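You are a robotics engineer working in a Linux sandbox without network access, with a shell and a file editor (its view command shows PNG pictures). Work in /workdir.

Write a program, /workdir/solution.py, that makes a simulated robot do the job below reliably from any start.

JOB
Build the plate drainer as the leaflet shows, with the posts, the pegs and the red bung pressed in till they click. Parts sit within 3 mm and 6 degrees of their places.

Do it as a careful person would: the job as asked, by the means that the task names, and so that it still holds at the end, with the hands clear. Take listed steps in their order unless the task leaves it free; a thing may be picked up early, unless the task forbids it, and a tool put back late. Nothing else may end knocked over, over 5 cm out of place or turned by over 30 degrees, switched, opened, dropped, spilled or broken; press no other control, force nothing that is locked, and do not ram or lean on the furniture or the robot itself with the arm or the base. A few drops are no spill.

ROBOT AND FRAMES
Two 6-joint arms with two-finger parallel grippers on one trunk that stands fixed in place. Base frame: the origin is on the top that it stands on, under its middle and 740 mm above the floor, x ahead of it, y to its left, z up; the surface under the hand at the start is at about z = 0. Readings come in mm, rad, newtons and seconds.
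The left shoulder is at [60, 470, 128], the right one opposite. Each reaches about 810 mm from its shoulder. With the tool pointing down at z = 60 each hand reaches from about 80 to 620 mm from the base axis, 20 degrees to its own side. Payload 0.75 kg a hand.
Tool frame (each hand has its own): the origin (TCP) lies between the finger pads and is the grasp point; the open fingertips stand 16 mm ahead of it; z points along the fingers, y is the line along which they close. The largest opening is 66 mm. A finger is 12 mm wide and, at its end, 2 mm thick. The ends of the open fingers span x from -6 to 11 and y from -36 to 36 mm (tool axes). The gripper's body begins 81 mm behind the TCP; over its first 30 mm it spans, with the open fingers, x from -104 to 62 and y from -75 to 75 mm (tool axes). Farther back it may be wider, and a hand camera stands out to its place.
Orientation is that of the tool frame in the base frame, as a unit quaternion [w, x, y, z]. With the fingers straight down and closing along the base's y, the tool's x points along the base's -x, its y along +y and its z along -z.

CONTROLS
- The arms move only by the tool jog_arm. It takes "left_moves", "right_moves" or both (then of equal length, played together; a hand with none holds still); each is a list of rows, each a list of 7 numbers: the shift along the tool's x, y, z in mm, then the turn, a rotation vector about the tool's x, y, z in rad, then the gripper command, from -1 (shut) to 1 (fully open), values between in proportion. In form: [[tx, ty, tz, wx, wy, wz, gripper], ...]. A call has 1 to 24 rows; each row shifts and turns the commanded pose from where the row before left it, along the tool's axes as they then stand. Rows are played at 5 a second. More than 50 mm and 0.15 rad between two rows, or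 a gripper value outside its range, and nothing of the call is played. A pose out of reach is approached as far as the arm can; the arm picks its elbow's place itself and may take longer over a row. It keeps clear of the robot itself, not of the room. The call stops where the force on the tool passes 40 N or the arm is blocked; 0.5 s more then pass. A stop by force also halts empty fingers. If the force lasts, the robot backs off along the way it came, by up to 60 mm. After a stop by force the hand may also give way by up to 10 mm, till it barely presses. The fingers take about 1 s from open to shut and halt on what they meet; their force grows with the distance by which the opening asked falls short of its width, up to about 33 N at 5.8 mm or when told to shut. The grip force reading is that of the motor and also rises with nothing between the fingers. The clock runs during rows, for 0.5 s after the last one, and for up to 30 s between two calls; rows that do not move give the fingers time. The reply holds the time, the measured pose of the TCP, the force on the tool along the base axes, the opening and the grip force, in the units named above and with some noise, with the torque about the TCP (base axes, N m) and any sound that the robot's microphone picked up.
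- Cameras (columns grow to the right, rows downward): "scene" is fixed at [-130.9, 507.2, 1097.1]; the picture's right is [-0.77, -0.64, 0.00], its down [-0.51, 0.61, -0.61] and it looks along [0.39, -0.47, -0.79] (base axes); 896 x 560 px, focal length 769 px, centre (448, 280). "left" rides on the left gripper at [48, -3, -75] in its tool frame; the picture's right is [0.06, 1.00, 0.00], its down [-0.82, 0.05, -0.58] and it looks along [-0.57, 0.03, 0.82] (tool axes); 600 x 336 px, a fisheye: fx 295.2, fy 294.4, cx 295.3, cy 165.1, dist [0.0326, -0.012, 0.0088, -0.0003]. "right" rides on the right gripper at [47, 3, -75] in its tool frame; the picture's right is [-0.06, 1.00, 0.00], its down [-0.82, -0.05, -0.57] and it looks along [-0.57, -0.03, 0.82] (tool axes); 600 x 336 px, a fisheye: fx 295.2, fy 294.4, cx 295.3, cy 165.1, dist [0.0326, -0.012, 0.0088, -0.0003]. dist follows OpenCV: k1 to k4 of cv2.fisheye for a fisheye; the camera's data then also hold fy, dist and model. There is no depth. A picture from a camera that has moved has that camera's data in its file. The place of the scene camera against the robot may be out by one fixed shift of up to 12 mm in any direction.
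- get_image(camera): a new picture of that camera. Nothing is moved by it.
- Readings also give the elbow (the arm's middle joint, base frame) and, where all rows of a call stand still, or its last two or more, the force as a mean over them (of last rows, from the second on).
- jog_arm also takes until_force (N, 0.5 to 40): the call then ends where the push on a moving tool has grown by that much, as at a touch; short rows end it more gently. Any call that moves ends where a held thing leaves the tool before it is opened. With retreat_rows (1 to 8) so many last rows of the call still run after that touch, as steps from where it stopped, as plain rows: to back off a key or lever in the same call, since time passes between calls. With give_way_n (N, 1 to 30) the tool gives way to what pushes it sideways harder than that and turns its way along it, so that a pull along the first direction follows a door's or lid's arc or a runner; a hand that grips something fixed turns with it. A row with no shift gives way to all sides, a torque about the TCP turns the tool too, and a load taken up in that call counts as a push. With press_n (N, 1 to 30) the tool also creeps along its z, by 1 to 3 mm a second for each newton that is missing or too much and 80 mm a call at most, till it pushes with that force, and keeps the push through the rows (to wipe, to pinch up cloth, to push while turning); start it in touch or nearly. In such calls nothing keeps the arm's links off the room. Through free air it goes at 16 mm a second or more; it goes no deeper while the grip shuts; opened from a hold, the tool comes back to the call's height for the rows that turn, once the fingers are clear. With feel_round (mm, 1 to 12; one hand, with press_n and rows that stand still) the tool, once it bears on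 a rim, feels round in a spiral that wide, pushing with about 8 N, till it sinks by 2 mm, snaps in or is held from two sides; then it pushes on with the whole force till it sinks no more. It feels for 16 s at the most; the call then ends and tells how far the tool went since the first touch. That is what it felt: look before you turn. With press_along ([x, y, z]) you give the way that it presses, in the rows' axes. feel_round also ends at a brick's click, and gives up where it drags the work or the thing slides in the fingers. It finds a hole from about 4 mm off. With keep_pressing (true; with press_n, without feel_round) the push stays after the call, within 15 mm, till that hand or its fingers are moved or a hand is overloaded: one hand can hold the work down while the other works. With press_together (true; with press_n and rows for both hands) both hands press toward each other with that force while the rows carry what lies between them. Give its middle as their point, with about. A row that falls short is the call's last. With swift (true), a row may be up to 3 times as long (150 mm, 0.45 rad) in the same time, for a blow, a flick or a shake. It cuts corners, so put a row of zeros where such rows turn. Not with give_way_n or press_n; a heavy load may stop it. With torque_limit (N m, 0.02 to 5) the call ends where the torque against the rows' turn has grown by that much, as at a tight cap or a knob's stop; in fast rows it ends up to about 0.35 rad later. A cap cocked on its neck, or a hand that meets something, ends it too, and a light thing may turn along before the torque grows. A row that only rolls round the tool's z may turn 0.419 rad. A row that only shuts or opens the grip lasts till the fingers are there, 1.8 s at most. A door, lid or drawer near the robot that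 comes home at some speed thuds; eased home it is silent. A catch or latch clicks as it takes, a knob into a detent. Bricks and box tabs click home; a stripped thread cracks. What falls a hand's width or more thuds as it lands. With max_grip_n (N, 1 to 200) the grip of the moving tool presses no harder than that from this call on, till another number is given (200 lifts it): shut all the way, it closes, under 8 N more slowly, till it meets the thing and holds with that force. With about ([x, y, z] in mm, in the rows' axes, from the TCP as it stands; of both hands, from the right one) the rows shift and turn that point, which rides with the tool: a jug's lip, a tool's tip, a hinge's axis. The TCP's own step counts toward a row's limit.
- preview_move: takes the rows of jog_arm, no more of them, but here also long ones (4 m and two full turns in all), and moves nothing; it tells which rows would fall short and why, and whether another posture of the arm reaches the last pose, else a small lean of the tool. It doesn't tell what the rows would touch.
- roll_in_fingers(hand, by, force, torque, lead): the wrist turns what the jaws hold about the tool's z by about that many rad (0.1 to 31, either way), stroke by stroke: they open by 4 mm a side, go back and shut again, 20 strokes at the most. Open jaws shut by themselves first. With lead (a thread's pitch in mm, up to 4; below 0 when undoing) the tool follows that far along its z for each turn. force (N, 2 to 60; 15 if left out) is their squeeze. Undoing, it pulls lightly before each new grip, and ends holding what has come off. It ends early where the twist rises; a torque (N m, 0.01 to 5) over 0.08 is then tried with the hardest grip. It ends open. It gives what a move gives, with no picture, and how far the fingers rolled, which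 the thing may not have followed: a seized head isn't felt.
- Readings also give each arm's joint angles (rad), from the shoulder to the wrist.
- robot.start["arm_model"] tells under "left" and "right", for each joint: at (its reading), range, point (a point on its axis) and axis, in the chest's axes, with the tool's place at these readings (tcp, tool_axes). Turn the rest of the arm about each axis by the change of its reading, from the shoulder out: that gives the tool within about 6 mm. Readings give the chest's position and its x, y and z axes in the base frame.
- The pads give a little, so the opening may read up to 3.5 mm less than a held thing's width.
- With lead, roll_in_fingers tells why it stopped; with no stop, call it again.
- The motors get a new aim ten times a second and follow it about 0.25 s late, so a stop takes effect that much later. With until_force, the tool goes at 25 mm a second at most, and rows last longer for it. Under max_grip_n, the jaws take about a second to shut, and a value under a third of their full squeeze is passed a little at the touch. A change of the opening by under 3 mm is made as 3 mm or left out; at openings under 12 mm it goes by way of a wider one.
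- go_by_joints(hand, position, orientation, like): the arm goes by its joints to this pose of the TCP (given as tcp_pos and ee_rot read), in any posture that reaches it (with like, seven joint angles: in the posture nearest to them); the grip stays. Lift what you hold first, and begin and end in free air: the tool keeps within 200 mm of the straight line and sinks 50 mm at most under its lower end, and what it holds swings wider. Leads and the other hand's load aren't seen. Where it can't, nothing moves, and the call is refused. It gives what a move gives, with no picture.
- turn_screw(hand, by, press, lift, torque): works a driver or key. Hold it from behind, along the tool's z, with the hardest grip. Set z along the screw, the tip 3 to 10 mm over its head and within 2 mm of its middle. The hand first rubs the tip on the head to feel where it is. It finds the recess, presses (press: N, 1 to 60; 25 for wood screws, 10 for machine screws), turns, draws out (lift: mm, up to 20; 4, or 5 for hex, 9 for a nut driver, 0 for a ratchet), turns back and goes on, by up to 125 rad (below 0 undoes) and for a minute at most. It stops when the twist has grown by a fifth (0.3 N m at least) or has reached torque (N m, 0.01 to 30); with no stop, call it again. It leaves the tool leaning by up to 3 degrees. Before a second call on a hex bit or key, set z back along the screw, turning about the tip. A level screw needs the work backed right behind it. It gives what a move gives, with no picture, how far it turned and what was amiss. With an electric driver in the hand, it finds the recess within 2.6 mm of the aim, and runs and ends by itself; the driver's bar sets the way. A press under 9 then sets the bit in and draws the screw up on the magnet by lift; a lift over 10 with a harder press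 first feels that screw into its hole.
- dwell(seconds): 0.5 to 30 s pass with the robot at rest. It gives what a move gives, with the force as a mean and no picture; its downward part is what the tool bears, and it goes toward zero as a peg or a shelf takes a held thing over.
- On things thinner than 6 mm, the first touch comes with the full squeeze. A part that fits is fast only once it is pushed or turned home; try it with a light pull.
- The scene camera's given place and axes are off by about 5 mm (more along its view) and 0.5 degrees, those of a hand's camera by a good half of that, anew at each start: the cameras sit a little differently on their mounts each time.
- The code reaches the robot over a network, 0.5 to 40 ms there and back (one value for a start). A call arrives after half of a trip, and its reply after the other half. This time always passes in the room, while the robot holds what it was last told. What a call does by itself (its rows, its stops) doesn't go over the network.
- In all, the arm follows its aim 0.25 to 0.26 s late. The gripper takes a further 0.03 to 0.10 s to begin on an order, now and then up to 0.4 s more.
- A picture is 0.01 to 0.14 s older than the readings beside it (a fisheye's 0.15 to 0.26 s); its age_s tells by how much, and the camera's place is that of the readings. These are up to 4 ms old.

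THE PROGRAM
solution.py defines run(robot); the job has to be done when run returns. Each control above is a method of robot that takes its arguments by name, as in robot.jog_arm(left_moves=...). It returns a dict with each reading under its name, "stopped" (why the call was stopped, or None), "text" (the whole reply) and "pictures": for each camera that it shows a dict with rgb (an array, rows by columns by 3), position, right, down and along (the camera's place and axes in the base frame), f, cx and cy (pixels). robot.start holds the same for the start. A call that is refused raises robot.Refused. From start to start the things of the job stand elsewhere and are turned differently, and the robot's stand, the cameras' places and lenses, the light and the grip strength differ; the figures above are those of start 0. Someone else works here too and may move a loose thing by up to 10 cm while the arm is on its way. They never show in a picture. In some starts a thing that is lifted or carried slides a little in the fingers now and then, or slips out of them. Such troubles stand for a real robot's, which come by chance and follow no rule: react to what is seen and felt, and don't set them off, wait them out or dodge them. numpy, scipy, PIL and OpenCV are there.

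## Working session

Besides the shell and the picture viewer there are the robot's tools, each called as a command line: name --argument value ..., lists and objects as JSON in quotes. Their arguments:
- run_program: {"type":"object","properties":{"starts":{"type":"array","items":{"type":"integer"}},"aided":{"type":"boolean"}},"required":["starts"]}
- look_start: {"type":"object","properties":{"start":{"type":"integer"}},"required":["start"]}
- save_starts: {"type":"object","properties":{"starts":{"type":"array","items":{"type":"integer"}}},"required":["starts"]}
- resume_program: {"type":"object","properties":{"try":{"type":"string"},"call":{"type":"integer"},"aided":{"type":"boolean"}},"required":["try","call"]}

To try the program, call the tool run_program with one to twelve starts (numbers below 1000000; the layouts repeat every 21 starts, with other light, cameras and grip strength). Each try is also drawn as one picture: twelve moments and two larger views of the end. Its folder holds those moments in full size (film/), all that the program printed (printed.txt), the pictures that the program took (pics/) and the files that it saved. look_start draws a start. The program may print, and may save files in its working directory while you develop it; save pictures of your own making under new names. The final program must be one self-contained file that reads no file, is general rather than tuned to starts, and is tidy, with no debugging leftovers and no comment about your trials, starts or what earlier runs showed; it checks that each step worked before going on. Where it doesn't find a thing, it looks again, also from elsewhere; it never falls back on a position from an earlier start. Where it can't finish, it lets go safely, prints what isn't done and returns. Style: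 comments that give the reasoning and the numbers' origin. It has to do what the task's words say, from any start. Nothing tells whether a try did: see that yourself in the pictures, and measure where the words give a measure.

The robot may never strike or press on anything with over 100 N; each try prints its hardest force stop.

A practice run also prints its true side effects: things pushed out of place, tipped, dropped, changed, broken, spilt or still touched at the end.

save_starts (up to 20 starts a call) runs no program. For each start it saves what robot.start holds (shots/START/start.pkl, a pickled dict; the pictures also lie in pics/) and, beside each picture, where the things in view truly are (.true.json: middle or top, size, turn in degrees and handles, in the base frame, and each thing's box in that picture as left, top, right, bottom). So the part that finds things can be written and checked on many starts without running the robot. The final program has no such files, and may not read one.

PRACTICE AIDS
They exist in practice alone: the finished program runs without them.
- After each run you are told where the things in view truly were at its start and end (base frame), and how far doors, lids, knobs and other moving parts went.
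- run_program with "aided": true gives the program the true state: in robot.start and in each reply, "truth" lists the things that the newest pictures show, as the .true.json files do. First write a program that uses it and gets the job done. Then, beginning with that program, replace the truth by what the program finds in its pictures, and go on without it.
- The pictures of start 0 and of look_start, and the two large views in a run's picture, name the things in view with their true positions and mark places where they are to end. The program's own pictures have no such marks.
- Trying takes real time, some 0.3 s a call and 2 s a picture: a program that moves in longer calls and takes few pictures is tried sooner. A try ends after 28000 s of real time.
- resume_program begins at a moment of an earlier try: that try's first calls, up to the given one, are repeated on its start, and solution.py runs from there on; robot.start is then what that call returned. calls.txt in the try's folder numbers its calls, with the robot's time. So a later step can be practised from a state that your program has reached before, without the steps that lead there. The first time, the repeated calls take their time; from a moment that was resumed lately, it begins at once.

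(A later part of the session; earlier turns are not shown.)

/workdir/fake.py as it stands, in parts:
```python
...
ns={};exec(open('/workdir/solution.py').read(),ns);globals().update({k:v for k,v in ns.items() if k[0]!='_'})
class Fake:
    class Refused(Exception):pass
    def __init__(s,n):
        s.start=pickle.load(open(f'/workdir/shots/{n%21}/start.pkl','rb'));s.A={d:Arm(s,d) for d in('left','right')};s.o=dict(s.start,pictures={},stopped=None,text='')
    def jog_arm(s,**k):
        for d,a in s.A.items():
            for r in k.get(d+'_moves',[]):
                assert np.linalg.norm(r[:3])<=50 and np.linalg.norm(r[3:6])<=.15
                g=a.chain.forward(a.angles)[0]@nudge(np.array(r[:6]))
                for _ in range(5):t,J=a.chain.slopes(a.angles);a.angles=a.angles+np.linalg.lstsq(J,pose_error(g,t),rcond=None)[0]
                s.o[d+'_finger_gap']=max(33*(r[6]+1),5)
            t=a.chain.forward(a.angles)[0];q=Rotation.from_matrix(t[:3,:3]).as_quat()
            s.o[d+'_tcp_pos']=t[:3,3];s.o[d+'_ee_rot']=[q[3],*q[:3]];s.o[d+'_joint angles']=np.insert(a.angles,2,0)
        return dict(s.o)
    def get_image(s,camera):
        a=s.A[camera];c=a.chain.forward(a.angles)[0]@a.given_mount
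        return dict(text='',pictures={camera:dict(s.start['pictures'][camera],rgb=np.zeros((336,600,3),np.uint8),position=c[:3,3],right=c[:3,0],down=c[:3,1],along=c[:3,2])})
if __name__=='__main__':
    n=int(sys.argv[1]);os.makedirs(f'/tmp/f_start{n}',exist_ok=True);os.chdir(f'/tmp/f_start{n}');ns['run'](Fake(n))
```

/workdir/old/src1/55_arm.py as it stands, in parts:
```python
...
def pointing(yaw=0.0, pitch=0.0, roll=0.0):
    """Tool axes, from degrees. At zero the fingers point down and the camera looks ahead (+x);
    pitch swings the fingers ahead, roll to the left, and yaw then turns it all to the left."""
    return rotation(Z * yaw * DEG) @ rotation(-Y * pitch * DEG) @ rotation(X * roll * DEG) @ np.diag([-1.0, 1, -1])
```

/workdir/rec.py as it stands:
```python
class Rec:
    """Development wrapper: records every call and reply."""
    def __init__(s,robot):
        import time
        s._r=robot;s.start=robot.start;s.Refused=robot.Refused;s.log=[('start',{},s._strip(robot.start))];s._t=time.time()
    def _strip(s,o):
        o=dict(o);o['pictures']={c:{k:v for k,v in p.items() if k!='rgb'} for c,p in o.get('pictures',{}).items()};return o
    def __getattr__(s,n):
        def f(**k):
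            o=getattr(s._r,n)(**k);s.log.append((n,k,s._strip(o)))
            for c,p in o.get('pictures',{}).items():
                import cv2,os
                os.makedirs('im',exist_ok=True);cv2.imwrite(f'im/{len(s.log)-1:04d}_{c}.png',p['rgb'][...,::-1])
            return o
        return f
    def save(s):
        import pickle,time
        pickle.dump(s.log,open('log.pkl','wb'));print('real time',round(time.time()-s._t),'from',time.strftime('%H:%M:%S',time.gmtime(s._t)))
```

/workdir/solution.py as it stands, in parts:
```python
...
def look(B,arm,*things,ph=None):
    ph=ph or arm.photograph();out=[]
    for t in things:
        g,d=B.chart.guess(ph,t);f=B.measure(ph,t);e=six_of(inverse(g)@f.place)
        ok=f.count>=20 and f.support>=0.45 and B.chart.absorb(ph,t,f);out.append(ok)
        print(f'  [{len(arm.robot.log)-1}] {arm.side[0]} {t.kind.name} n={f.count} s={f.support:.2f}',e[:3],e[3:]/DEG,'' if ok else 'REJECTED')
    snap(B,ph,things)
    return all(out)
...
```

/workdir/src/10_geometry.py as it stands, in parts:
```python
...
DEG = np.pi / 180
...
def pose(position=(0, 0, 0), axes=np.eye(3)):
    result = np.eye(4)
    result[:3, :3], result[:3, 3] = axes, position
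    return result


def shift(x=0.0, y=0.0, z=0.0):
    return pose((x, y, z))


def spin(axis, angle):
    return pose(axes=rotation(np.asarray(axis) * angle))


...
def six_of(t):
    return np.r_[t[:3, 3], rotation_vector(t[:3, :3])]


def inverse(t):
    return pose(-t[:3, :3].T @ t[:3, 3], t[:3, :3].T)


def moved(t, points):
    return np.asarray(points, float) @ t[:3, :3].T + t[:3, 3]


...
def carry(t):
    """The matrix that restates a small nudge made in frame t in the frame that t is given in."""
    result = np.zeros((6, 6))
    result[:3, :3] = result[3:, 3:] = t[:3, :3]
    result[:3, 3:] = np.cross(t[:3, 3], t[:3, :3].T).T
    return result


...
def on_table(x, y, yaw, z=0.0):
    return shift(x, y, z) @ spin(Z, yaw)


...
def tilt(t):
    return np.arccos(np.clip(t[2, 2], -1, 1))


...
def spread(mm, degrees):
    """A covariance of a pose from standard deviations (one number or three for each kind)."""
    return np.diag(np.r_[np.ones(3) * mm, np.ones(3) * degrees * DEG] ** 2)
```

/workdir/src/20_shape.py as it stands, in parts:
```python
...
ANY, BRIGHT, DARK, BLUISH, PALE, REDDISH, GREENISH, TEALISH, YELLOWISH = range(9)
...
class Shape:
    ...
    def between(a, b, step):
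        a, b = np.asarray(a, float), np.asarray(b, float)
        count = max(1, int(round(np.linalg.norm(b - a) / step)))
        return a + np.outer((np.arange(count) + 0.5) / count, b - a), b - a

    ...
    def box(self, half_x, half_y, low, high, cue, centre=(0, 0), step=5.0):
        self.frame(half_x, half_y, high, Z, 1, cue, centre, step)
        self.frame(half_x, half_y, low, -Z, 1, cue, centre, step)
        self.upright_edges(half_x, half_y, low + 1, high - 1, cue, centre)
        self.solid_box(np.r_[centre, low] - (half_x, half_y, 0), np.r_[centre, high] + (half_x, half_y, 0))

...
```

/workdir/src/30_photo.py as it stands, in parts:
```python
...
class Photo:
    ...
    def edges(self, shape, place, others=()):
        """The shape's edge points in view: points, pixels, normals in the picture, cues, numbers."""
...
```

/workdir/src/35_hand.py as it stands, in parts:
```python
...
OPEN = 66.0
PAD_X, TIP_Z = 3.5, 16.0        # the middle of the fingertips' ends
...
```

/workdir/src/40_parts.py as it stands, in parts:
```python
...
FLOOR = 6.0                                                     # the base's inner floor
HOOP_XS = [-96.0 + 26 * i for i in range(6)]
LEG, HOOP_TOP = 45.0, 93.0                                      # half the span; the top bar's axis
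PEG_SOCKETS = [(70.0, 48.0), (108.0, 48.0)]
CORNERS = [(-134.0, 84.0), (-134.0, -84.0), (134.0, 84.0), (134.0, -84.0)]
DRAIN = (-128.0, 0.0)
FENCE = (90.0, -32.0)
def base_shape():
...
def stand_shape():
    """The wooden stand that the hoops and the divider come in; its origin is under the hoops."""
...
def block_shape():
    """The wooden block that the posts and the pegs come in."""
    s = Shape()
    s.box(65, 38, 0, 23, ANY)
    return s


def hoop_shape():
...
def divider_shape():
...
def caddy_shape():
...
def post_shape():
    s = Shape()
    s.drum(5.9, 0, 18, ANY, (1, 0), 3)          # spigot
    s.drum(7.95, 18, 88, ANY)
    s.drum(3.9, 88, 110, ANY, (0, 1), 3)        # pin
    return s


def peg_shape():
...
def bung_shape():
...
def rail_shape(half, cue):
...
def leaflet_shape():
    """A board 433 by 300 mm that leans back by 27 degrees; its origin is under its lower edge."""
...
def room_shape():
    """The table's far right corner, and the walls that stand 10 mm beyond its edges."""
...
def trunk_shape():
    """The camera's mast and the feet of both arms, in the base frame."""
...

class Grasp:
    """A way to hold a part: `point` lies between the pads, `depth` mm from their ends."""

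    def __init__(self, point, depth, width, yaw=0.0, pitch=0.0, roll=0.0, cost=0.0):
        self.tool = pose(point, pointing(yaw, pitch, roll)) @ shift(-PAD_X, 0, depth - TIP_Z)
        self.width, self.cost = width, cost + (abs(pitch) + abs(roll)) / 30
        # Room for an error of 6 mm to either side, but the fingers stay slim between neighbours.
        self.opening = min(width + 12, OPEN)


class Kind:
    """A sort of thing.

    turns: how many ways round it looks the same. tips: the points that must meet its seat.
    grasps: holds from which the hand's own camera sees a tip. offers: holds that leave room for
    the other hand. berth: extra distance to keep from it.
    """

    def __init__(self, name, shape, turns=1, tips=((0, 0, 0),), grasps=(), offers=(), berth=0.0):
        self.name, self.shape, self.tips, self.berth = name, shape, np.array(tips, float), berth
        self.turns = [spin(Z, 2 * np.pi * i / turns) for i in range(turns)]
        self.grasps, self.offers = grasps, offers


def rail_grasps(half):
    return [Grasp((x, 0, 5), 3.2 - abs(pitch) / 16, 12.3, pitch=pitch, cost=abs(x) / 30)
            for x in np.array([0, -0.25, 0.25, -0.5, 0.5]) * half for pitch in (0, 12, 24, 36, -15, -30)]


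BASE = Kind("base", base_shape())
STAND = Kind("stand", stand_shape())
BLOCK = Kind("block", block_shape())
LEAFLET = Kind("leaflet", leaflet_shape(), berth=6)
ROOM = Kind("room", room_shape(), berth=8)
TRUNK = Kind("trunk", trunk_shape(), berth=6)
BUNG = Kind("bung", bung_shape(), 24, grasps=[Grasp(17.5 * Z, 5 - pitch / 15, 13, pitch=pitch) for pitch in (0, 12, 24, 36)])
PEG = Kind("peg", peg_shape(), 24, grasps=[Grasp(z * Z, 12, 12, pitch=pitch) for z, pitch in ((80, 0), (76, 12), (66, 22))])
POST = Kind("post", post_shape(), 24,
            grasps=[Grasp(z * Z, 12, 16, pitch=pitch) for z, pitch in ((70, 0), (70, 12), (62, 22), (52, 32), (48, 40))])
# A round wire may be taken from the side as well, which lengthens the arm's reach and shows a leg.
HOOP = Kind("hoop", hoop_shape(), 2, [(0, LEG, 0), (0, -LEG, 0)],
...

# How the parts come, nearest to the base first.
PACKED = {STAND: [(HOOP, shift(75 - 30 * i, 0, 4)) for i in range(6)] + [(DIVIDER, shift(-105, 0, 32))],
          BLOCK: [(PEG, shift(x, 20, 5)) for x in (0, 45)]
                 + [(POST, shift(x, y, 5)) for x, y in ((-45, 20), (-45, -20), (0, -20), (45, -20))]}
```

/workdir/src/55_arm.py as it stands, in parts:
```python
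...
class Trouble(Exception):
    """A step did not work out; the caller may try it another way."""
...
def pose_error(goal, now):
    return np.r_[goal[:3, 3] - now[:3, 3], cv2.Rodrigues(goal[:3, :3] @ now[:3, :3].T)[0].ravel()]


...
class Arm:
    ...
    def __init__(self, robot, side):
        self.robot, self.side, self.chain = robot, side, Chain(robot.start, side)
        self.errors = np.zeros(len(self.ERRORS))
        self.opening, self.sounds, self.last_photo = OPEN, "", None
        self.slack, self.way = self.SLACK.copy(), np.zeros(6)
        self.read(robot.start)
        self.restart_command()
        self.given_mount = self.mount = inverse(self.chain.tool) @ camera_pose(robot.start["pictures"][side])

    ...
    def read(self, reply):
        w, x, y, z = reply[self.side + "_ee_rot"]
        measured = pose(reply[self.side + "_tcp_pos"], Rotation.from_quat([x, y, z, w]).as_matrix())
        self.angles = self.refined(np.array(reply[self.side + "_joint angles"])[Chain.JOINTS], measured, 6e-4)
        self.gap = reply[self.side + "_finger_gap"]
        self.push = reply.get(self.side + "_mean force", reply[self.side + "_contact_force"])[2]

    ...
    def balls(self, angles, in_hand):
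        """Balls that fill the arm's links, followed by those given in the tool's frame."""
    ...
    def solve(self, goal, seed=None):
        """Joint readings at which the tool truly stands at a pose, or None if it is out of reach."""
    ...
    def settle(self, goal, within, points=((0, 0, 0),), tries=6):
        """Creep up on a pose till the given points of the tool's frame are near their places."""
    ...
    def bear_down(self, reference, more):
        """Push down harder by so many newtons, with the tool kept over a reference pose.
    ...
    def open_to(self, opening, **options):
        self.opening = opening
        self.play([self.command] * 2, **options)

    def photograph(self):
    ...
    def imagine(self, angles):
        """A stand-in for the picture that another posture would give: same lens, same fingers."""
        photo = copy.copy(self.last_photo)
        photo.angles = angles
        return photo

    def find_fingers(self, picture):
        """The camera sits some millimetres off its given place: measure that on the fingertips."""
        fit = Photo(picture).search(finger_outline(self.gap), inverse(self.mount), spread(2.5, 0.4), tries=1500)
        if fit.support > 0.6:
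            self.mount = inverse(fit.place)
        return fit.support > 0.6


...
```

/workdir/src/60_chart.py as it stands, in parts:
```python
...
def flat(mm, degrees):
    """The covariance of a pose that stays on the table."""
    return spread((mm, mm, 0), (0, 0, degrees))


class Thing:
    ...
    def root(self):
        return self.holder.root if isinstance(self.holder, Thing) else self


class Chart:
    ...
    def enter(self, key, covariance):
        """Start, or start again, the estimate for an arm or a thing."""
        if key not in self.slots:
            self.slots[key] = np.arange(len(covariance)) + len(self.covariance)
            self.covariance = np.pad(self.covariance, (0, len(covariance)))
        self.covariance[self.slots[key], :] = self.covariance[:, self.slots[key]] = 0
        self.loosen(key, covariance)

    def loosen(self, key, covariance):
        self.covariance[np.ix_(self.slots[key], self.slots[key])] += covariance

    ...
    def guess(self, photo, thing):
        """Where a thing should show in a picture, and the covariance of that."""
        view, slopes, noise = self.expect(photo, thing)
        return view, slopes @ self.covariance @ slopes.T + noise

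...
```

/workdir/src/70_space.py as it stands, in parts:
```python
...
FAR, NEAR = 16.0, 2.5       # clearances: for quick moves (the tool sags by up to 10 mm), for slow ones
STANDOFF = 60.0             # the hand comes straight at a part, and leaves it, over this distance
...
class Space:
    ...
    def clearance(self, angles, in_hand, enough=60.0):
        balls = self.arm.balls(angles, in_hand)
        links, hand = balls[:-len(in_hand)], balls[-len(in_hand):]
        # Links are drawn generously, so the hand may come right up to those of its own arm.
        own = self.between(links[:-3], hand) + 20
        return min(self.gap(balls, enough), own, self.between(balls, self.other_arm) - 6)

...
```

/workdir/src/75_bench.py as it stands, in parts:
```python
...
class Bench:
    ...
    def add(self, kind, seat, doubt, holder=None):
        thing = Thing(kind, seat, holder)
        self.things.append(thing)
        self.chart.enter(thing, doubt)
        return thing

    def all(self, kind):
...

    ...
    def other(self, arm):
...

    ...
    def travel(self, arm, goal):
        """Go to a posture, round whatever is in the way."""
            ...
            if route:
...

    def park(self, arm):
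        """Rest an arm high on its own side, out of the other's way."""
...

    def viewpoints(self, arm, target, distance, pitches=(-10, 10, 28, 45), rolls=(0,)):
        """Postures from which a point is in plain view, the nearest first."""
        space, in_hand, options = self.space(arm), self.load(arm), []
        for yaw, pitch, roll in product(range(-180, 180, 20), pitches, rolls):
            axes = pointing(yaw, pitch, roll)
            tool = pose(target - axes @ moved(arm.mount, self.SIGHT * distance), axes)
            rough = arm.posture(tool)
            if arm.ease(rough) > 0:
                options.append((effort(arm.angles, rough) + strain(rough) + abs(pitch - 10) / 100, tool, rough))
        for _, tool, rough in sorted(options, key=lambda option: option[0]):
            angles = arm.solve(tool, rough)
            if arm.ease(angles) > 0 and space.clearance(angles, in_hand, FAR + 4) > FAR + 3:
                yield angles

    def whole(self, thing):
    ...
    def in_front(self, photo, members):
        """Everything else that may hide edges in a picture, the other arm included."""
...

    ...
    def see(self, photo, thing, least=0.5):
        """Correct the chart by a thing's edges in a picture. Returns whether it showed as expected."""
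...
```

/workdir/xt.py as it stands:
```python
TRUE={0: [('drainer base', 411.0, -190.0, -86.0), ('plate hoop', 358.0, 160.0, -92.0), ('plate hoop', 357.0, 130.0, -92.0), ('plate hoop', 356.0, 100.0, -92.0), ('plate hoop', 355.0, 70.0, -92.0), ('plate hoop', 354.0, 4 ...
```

```bash
cd /workdir && python3 - <<'E'
s=open('src/40_parts.py').read()
a=s.index('class Grasp:');b=s.index('# How the parts come')
s=s[:a]+'''class Grasp:
    """A way to hold a part: `point` lies between the pads, `depth` mm from their ends."""

    def __init__(self, point, depth, width, yaw=0.0, pitch=0.0, roll=0.0, cost=0.0, spare=12.0):
        self.tool = pose(point, pointing(yaw, pitch, roll)) @ shift(-PAD_X, 0, depth - TIP_Z)
        self.width, self.cost = width, cost + (abs(pitch) + abs(roll)) / 30
        # Room for an error of some millimetres, but the fingers stay slim between neighbours.
        self.opening = min(width + spare, OPEN)


class Kind:
    """A sort of thing.

    turns: how many ways round it looks the same. tips: the points that must meet its seat.
    grasps: holds good enough to fit it. offers: more holds, good only for bringing it nearer.
    presses: where the shut fingers bear on it, if it has to click. berth: extra room to give it.
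    """

    def __init__(self, name, shape, turns=1, tips=((0, 0, 0),), grasps=(), offers=(), presses=(), berth=0.0):
        self.name, self.shape, self.tips, self.berth = name, shape, np.array(tips, float), berth
        self.turns = [spin(Z, 2 * np.pi * i / turns) for i in range(turns)]
        self.grasps, self.offers, self.presses = list(grasps), list(offers), list(presses)


def tip_down(height, pitch, width):
    """A hold on an upright axis with the fingertips' lowest corner at a given height."""
    return Grasp((height + 4.75 * np.sin(pitch * DEG)) * Z, 0, width, pitch=pitch, spare=10)


def rail_kind(name, half, cue):
    grasps = [Grasp((x * half, 0, 5), 3.2 - abs(pitch) / 16, 12.3, pitch=pitch, cost=abs(x) * 4)
              for x in (0, -0.25, 0.25, -0.5, 0.5) for pitch in (0, 12, 24, 36, -15, -30)]
    # Leaning sideways, the fingers pinch it across its corners: for a rail by a wall or far off.
    offers = [Grasp((x * half, 0, 5.2), 1.5 - abs(pitch) / 12, 13.5, 0, pitch, roll, abs(x) * 2, 6)
              for x in (0, -0.6, 0.6) for pitch in (0, 20, -20) for roll in (14, -14, 26, -26)]
    return Kind(name, rail_shape(half, cue), 2, [(half, 0, 0), (-half, 0, 0)], grasps, offers)


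BASE = Kind("base", base_shape())
STAND = Kind("stand", stand_shape())
BLOCK = Kind("block", block_shape())
LEAFLET = Kind("leaflet", leaflet_shape(), berth=6)
ROOM = Kind("room", room_shape(), berth=6)
TRUNK = Kind("trunk", trunk_shape(), berth=6)
BUNG = Kind("bung", bung_shape(), 24, grasps=[tip_down(12, pitch, 13) for pitch in (0, 12, 24)],
            offers=[tip_down(12, pitch, 13) for pitch in (36, 48)],
            presses=[tip_down(10.5, pitch, 13) for pitch in (0, 12, 24)])
PEG = Kind("peg", peg_shape(), 24,
           grasps=[Grasp(z * Z, 12, 12, pitch=pitch) for z, pitch in ((80, 0), (76, 12), (66, 22), (90, 42))]
           + [Grasp(117 * Z, 7, 16.8, pitch=pitch, cost=1.5) for pitch in (0, 15, 30)],
           presses=[tip_down(126, pitch, 0) for pitch in (0, 10)])
POST = Kind("post", post_shape(), 24,
            grasps=[Grasp(z * Z, 12, 16, pitch=pitch) for z, pitch in ((70, 0), (70, 12), (70, 24), (70, 36), (52, 44))],
            presses=[tip_down(88.5, pitch, 7.8) for pitch in (0, 12, 24, 36)])
# A round wire may be taken from the side as well, which lengthens the arm's reach and shows a leg.
HOOP = Kind("hoop", hoop_shape(), 2, [(0, LEG, 0), (0, -LEG, 0)],
            [Grasp((0, y, HOOP_TOP), 9, 5, 90, pitch, side * roll) for y, pitch in ((-18, -4), (-10, -12))
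             for roll in (15, 27, 38, 48, 56) for side in (1, -1)],
            [Grasp((0, side * LEG, 58), 10, 5, 90, -side * pitch) for pitch in (55, 70, 85) for side in (1, -1)])
DIVIDER = Kind("divider", divider_shape(), 2, [(0, 25, 0), (0, -25, 0)],
               [Grasp((0, y, 90), 4, 3.8, 90, pitch) for y, pitch in ((-6, 0), (-3, -10), (0, -20), (-6, 15))],
               [Grasp((0, side * 14, 48), 6, 3.8, 90, -side * pitch) for pitch in (55, 70, 85) for side in (1, -1)]
               + [Grasp(48 * Z, 10, 50.6, 0, pitch) for pitch in (60, 75)])
CADDY = Kind("caddy", caddy_shape(), 2, [(29, 36, 0), (-29, -36, 0), (29, -36, 0), (-29, 36, 0)],
             [Grasp((0, -12, 72), 8, 58, 90, pitch) for pitch in (0, -12, 15, -25, 30)]
             + [Grasp((side * 27.5, -16, 77), 8, 2.6, 90, pitch, cost=0.8) for side in (1, -1) for pitch in (0, -12, 15, 30)]
             + [Grasp((-8, side * 34.5, 77), 8, 2.6, 0, pitch, cost=0.9) for side in (1, -1) for pitch in (0, -12, 15, 30)])
LONG_RAIL = rail_kind("long rail", 134, BLUISH)
SHORT_RAIL = rail_kind("short rail", 84, DARK)

'''+s[b:]
open('src/40_parts.py','w').write(s)
E
cat > src/80_handling.py <<'E'
# ---------------------------------------------------------------------------------------------
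# Handling: taking a part, fitting it and pressing it home.
# ---------------------------------------------------------------------------------------------

class Lost(Trouble):
    """A thing is not where the chart has it."""

    def __init__(self, thing, why):
        super().__init__(f"the {thing.kind.name} {why}")
        self.thing = thing


class Seat:
    """Where a part belongs: a pose on a holder, `depth` mm below the mouth that it enters."""

    def __init__(self, kind, holder, where, depth):
        self.kind, self.holder, self.where, self.depth = kind, holder, where, depth

    @property
    def place(self):
        return self.where if self.holder is None else self.holder.place @ self.where

    def misfit(self, part):
        """How far the part's tips are from their places, sideways and upward, and its tilt."""
        off = inverse(self.place) @ part.place
        tips = min((moved(off @ turn, self.kind.tips) - self.kind.tips for turn in self.kind.turns),
                   key=lambda miss: abs(miss).max())
        return np.hypot(tips[:, 0], tips[:, 1]).max(), tips[:, 2].max(), tilt(off)


class Handler(Bench):
    CLEAR = 20.0        # parts are lifted this far above what they stood in

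    def look(self, arm, *things, least=0.45):
        photo = arm.photograph()
        return [self.see(photo, thing, least) for thing in things]

    def jostle(self, thing, mm):
        """Allow for a thing that stands on the table having been pushed a little."""
        self.chart.loosen(thing, flat(mm, mm / 3))

    def slacken(self, part, mm):
        """Allow for a held part having slid between the pads, and turned about its grasp."""
        lever = carry(inverse(part.seat) @ shift(PAD_X, 0, 8))
        about_x = 1.5 * mm if part.kind is HOOP else 0.4 * mm
        self.chart.loosen(part, lever @ spread(np.array([1, 0.3, 1]) * mm, np.array([about_x, 1.5 * mm, 0.4 * mm])) @ lever.T)

    def reach_for(self, arm, part, grasp, turn):
        """Bring the open hand to a grasp on a part, which is measured anew from close by."""
        def goal(back):
            return part.place @ turn @ grasp.tool @ shift(z=-back)

        arm.open_to(grasp.opening)
        self.travel(arm, arm.solve(goal(STANDOFF)))
        for _ in range(3):
            self.locate(arm, part)
            if np.linalg.norm(pose_error(goal(STANDOFF), arm.place)[:3]) < 8:
                break
            self.travel(arm, arm.solve(goal(STANDOFF)))
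        arm.go(goal(14), speed=100)
        arm.go(goal(5), speed=60)
        arm.settle(goal(0), 1.2, tries=3)
        return six_of(inverse(goal(0)) @ arm.place)

    def locate(self, arm, part):
        """Measure a part, and what it stands in, in a new picture."""
        photo = arm.photograph()
        for mm in (1.5, 10):
            if isinstance(part.root.holder, Arm):
                self.slacken(part, mm / 2)
            else:
                self.jostle(part.root, mm)
            if self.see(photo, part.root, 0.45):
                if part is not part.root:
                    self.see(photo, part, 0.45)
                return
        raise Lost(part.root, "is not where it was seen")

    def pick(self, arm, part, grasp, turn):
        giver, source = part.holder if isinstance(part.holder, Arm) else None, part.root
        rise = self.rise(part)
        miss = self.reach_for(arm, part, grasp, turn)
        arm.open_to(0)
        # The pads give a little: the gap reads up to 3.5 mm less than the part's width.
        if not max(grasp.width - 3.5, 0.7) < arm.gap < grasp.width + 2.5:
            self.withdraw(arm, grasp)
            raise Lost(source, "did not come between the fingers")
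        part.holder, part.seat = arm, shift(-miss[0], 0, -miss[2]) @ inverse(grasp.tool)
        self.chart.enter(part, spread(0.3, 0.3))
        self.slacken(part, 1.5)
        if giver:
            self.withdraw(giver, giver.grasp)
            self.park(giver)
        else:
            arm.go(shift(z=rise) @ arm.place, speed=60)
        if source is not part:
            self.jostle(source, 2)
        arm.grasp = grasp

    def rise(self, part):
        """How far a part has to be lifted to be clear of what it stands in."""
        if not isinstance(part.holder, Thing):
            return self.CLEAR + 10
        return self.CLEAR + {HOOP: 28, DIVIDER: 20 if part.holder.kind is STAND else 82}.get(part.kind, 18)

    def withdraw(self, arm, grasp):
        arm.open_to(grasp.opening)
        arm.go(arm.place @ shift(z=-STANDOFF), speed=80)

    def watch(self, watcher, part):
        """Put a hand where its camera sees most of a part that the other hand holds."""
        def worth(angles):
            photo = watcher.imagine(angles)
            view = inverse(photo.camera) @ part.place
            points = photo.edges(part.kind.shape, view, self.in_front(photo, [part]))[0]
            low = points[:, 2] < 45
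            return (low.sum() + 0.3 * len(points)) / np.linalg.norm(view[:3, 3])

        foot = part.place[:3, 3]
        options = [angles for distance in (210, 280, 370, 470)
                   for angles in islice(self.viewpoints(watcher, foot, distance, (25, 40, 52, 64), berth=45), 8)]
        for angles in sorted(options, key=worth, reverse=True)[:3]:
            try:
                return self.travel(watcher, angles)
            except Trouble:
                continue

    def lower(self, arm, part, goal, depth):
        """Lead the part's tips into the mouth. Returns False if they come to rest on its rim."""
        def miss():
            off = moved(part.place, part.kind.tips) - moved(goal(depth) @ part.seat, part.kind.tips)
            return np.hypot(off[:, 0], off[:, 1]).max(), off[:, 2].mean()

        # All steps go downward, so that the joints' friction stays the same from one to the next.
        for height in (10, 7, 5, 3.5, 2.5, 1.8):
            arm.go(goal(depth + height), speed=50)
            if height <= 5 and miss()[0] < 0.6:
                break
        free = arm.push
        for height in (1, -1.5, -4, -6.5):
            arm.go(goal(depth + height), speed=50)
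            if miss()[1] < -3.5 or arm.push > free + 5:
                break
        return miss()[1] < min(-3.5, 0) or depth < 10

    def press(self, arm, most, travel):
        """Push down till a click, till so many newtons, or till the tool has sunk by `travel`."""
        reference, arm.sounds, before = arm.place, "", (arm.command.copy(), arm.lead.copy())
        for _ in range(12):
            arm.bear_down(reference, min(6, most + 1 - arm.push))
            if "snap" in arm.sounds or arm.push > most - 1 or reference[2, 3] - arm.place[2, 3] > travel:
                break
        # Take the load off before the fingers open, or the hand would drop as they do.
        for _ in range(3):
            if arm.push > 6:
                arm.bear_down(reference, 2 - arm.push)
        arm.lead = arm.command - arm.angles
        return "snap" in arm.sounds

    def fit(self, arm, part, seat):
        """Put the held part into its seat. Returns whether a click was heard."""
        kind, depth, watcher = part.kind, seat.depth, self.other(arm)
        visits = self.space(arm).visits(seat.place, kind, arm.grasp, part.seat, depth + self.CLEAR)
        if not visits:
            raise Trouble(f"the {kind.name} can't be fitted as it is held")

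        def goal(height):
            return shift(z=height) @ seat.place @ visits[0][1] @ inverse(part.seat)

        self.travel(arm, arm.solve(goal(depth + self.CLEAR)))
        self.watch(watcher, part)
        clicked = False
        for attempt in range(6):
            self.jostle(seat.holder.root, 1)
            self.slacken(part, 1.5)
            holders = [seat.holder.root, seat.holder] if seat.holder is not seat.holder.root else [seat.holder]
            self.look(arm, *holders, part, least=0.35)
            self.look(watcher, *holders, part, least=0.35)
            arm.go(goal(depth + 14), speed=60)
            self.look(arm, *holders, part, least=0.35)
            if self.lower(arm, part, goal, depth):
                break
            arm.go(goal(depth + self.CLEAR), speed=60)
        else:
            raise Trouble(f"the {kind.name} does not go in")
        height = arm.place[2, 3] - goal(0)[2, 3]
        stop = 6 if kind.presses else 1
        if height > stop + 1:
            arm.go(shift(z=stop - height) @ arm.place, speed=60)
        if kind.presses:
            clicked = self.press(arm, 33, 13)
        part.holder, part.seat = seat.holder, seat.where @ visits[0][1]
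        self.chart.enter(part, spread((0.7, 0.7, 3), 1.2))
        self.withdraw(arm, arm.grasp)
        return clicked

    def inspect(self, part, seat):
        self.jostle(seat.holder.root, 2)
        seen = [self.look(arm, seat.holder.root, part)[1] for arm in self.arms]
        return any(seen), seat.misfit(part)

    def press_home(self, arm, part):
        """Bear on a part that stands in its socket with the fingers' ends."""
        grasp, turn = self.best(self.holds(arm, part, part.place, 0, part.kind.presses))
        self.reach_for(arm, part, grasp, turn)
        arm.open_to(0)
        clicked = self.press(arm, 36, 16)
        self.withdraw(arm, grasp)
        return clicked

    def holds(self, arm, part, place, rise, grasps):
        """Those of the grasps that work on the part if it stands at a place: {grasp: (cost, turn)}."""
        space, found = self.space(arm, part), {}
        for grasp in grasps:
            for cost, turn in space.visits(place, part.kind, grasp, inverse(grasp.tool), rise)[:1]:
                found[grasp] = grasp.cost + cost, turn
        return found

    @staticmethod
    def best(holds):
        grasp = min(holds, key=lambda g: holds[g][0])
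        return grasp, holds[grasp][1]


E
python3 - <<'E'
def sub(f,a,b):
    s=open(f).read();assert s.count(a)==1,(f,a,s.count(a));open(f,'w').write(s.replace(a,b))
sub('/workdir/src/75_bench.py','pitches=(-10, 10, 28, 45), rolls=(0,)):','pitches=(-10, 10, 28, 45), rolls=(0,), berth=0.0):')
sub('/workdir/src/75_bench.py','''space.clearance(angles, in_hand, FAR + 4) > FAR + 3:
                yield angles''','''space.clearance(angles, in_hand, FAR + 4) > FAR + 3:
                if space.between(arm.balls(angles, in_hand), space.other_arm) > berth:
                    yield angles''')
sub('/workdir/src/55_arm.py','self.opening, self.sounds, self.last_photo = OPEN, "", None','self.opening, self.sounds, self.grasp, self.last_photo = OPEN, "", None, None')
E
cat >> rec.py <<'E'
import os,time,pickle,traceback
np.set_printoptions(suppress=True,linewidth=200,precision=2)
_LOG=[None]
def note(*a):
    if _LOG[0] is None:_LOG[0]=open('trace.txt','w',buffering=1)
    print(*a,file=_LOG[0])
_see=Bench.see
def _see2(B,ph,t,*a,**k):
    g,d=B.chart.guess(ph,t);m=B.measure;box=[]
    B.measure=lambda *x:(box.append(m(*x)),box[-1])[1]
    try:ok=_see(B,ph,t,*a,**k)
    finally:del B.measure
    f=box[-1];e=six_of(inverse(g)@f.place)
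    note(f'   [{ph.n}] {ph.arm.side[0]} {t.kind.name} n={f.count} s={f.support:.2f}',e[:3].round(1),(e[3:]/DEG).round(1),'' if ok else 'REJECTED')
    ph.shown=getattr(ph,'shown',[])+[t];snap(B,ph,ph.shown);return ok
Bench.see=_see2
_photo=Arm.photograph
def _photo2(a):
    p=_photo(a);p.n=len(a.robot.log)-1;return p
Arm.photograph=_photo2
def snap(B,ph,things):
    os.makedirs('ov',exist_ok=True)
    pickle.dump(dict(side=ph.arm.side,cam=ph.camera,clear=cv2.imencode('.png',ph.clear)[1],things=[(t.kind.name,t.place,t in things or t.holder in things and t.holder.kind in PACKED) for t in B.things]),open(f'ov/{ph.n:04d}.pkl','wb'))
_REF=[None]
_play=Arm.play
def _play2(a,commands,**k):
    try:_play(a,commands,**k)
    finally:
        o=a.robot.log[-1][2];said=' | '.join(l for l in o['text'].split('\n') if not l.startswith(('left','right','clock','chest')))
        if _REF[0] and _REF[0][0] is a:
            e=_REF[0][1]();note(f'    {len(a.robot.log)-1}',e.round(1),'F',np.array(o.get(a.side+'_mean force',o[a.side+'_contact_force'])).round(1),'gap',a.gap,'lag',((a.command-a.angles)*1e3).round().astype(int),said)
        elif said:note(f'    {len(a.robot.log)-1}',a.side,said)
Arm.play=_play2
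def traced(cls,name,ref=None):
    f=getattr(cls,name)
    def g(B,*a,**k):
        def d(x):
            if isinstance(x,(Thing,Seat)):return x.kind.name
            if isinstance(x,Arm):return x.side
            if isinstance(x,Grasp):return 'grasp'+str([(K.grasps+K.offers+K.presses).index(x) for K in KINDS_ if x in K.grasps+K.offers+K.presses])
            return x if isinstance(x,(int,float,str)) else ''
        R=B.right.robot;note('>',name,*map(d,a),f'#{len(R.log)}',f"t={[o['clock'] for _,_,o in R.log[-40:] if 'clock' in o][-1]}")
        old=_REF[0]
        if ref:_REF[0]=ref(B,*a)
        try:
            r=f(B,*a,**k)
            if r is not None:note('<',name,r if not isinstance(r,(Thing,Seat)) else r.place[:3,3])
            return r
        except Trouble as e:note('! ',name,e);raise
        finally:_REF[0]=old
    setattr(cls,name,g)
KINDS_=[k for k in list(globals().values()) if isinstance(k,Kind)]
def _lower_ref(B,arm,part,goal,depth):
    return arm,lambda:(moved(part.place,part.kind.tips[:2])-moved(goal(depth)@part.seat,part.kind.tips[:2])).ravel()
def _press_ref(B,arm,*a):
    r=arm.place;return arm,lambda:pose_error(arm.place,r)*(1,1,1,57,57,57)
traced(Handler,'lower',_lower_ref);traced(Handler,'press',_press_ref)
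for n_ in('pick','reach_for','fit','inspect','press_home'):traced(Handler,n_)
E
cat > x0.py <<'E'
ROOMS={0:((723,-578,1),(547,-168,1)),1:((746,-637,0),(551,-221,0.4)),14:((721,-592,0),(525,-185,0))}
def run(robot):
    robot=Rec(robot)
    n=int(os.getcwd().split('start')[-1].split('_')[0])
    try: go(robot,n)
    except Exception:
        note(traceback.format_exc());print(traceback.format_exc()[-200:])
    finally: robot.save()
def seeded(robot,n):
    B=Handler(robot);L,R=B.arms
    for a in B.arms:a.find_fingers(robot.start['pictures'][a.side])
    T={}
    for name,x,y,yaw in TRUE[n%21]:T.setdefault(name,[]).append(on_table(x,y,yaw*DEG))
    r,l=ROOMS[n%21]
    B.add(ROOM,on_table(*r[:2],r[2]*DEG),flat(10,1));B.add(LEAFLET,on_table(*l[:2],l[2]*DEG),flat(10,1))
    base=B.add(BASE,T['drainer base'][0],flat(1,.3))
    h=T['plate hoop'];c=np.mean([t[:3,3] for t in h],0)
    stand=B.add(STAND,pose(c,h[0][:3,:3]),flat(5,1.5));block=B.add(BLOCK,T['corner post'][0]@shift(45,20),flat(5,2))
    for H in(stand,block):
        for k,s in PACKED[H.kind]:B.add(k,s,spread(.2,.3),H)
    for name,k in(('spoon caddy',CADDY),('drain bung',BUNG),('long rail',LONG_RAIL),('short rail',SHORT_RAIL)):
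        for t in T.get(name,[]):B.add(k,t,flat(5,2))
    B.park(L)
    for arm in(R,L):
        if arm is L:B.park(R)
        used=[]
        for k in range(5):
            c=moved(base.place,(-60 if arm is L else (0,-40,40,0,60)[k],0,16))
            for q in B.viewpoints(arm,c,(340,290,260,300,240)[k]+(40 if arm is L else 0),rolls=(0,) if k==0 else(-22,0,22)):
                if all(np.linalg.norm((q-u)*(1,1,1,1,1,.5))>0.75 for u in used):break
            used.append(q);B.travel(arm,q);B.look(arm,base)
    B.park(L)
    return B,base,stand,block
E
cat > x1.py <<'E'
def job(B,part,seat):
    R=B.right
    try:
        fin=B.holds(R,part,seat.place,seat.depth+20,part.kind.grasps);src=B.holds(R,part,part.place,B.rise(part),fin)
        if not src:note('== no hold',part.kind.name);return
        note('==',part.kind.name)
        B.pick(R,part,*B.best({g:(c+fin[g][0],t) for g,(c,t) in src.items()}))
        c=B.fit(R,part,seat);r=B.inspect(part,seat);B.park(B.left)
        for _ in range(2):
            if part.kind.presses and not c:c=B.press_home(R,part);r=B.inspect(part,seat)
        print(part.kind.name,c,r[0],np.array(r[1]))
    except Lost as e:
        print(e)
def go(robot,n):
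    B,base,stand,block=seeded(robot,n);R=B.right;k=n//21%2
    def close(t,z):
        B.travel(R,next(B.viewpoints(R,t.place[:3,3]+(0,0,z),230)));B.look(R,t)
    if k==0:
        for p in B.all(BUNG):job(B,p,Seat(BUNG,base,shift(*DRAIN,9),7))
        close(block,40)
        for p,s in zip(B.all(PEG),PEG_SOCKETS):job(B,p,Seat(PEG,base,shift(*s,8),18))
        for p,s in zip(B.all(POST),CORNERS):job(B,p,Seat(POST,base,shift(*s,10),18))
        for p,y in zip(B.all(LONG_RAIL),(84,-84)):job(B,p,Seat(LONG_RAIL,base,shift(0,y,98),22))
    else:
        for i in range(6):job(B,B.all(HOOP)[i],Seat(HOOP,base,shift(HOOP_XS[i],0,8),24))
        c=B.all(CADDY)[0];close(c,40);job(B,c,Seat(CADDY,base,shift(*FENCE,FLOOR),16))
E
./build.sh xt.py x0.py x1.py; sed -i "s/s.o\[d+'_finger_gap'\]=max(33\*(r\[6\]+1),5)/s.o[d+'_finger_gap']=max(33*(r[6]+1),FG[0])/; s/^class Fake:/FG=[5]\nclass Fake:/" fake.py; cat >> fake.py <<'E'
E
python3 - <<'E'
s=open('/workdir/fake.py').read()
s=s.replace("if __name__=='__main__':","_s=Bench.see\nBench.see=lambda B,ph,t,*a,**k:(_s(B,ph,t,*a,**k),True)[1]\n_r=Handler.reach_for\ndef _r2(B,arm,part,g,t):\n    FG[0]=max(g.width-1,0);return _r(B,arm,part,g,t)\nHandler.reach_for=_r2\nif __name__=='__main__':")
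open('/workdir/fake.py','w').write(s)
E
(python3 fake.py 14 > /tmp/a.txt 2>&1 & python3 fake.py 21 > /tmp/b.txt 2>&1; wait; cat /tmp/a.txt /tmp/b.txt; tail -12 /tmp/f_start14/trace.txt)
```

```text
bung False True [0. 0. 0.]
peg False True [0. 0. 0.]
peg False True [0. 0. 0.]
post False True [0. 0. 0.]
post False True [0. 0. 0.]
post False True [0. 0. 0.]
post False True [0. 0. 0.]
long rail False True [0. 0. 0.]
long rail False True [0. 0. 0.]
real time 104 from 13:36:55
hoop False True [0. 0. 0.]
hoop False True [0. 0. 0.]
hoop False True [0. 0. 0.]
hoop False True [0. 0. 0.]
hoop False True [0. 0. 0.]
hoop False True [0. 0. 0.]
caddy False True [0. 0. 0.]
real time 76 from 13:36:55
    511 [ 0.6  0.  10.5 -0.6  0.1  7.4] F [0.3 0.4 0. ] gap 11.3 lag [0 0 0 0 0 0] 
    512 [-0.7 -0.1 -4.5  0.6 -0.1 -1.4] F [0.3 0.4 0. ] gap 11.3 lag [0 0 0 0 0 0] 
    513 [ 0.6 -0.   8.8 -0.6  0.   5.8] F [0.3 0.4 0. ] gap 11.3 lag [0 0 0 0 0 0] 
    514 [-0.7 -0.1 -6.   0.7 -0.1 -2.9] F [0.3 0.4 0. ] gap 11.3 lag [0 0 0 0 0 0] 
< lower True
< fit False
> inspect long rail long rail #518 t=0.0
   [518] l base n=652 s=0.00 [-0. -0.  0.] [0. 0. 0.] REJECTED
   [518] l long rail n=228 s=0.00 [0. 0. 0.] [ 0.  0. -0.] REJECTED
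   [519] r base n=471 s=0.00 [0. 0. 0.] [ 0. -0. -0.] REJECTED
   [519] r long rail n=105 s=0.00 [0. 0. 0.] [-0. -0. -0.] REJECTED
< inspect (True, (np.float64(3.343562061673943e-14), np.float64(0.0), np.float64(0.0)))
```

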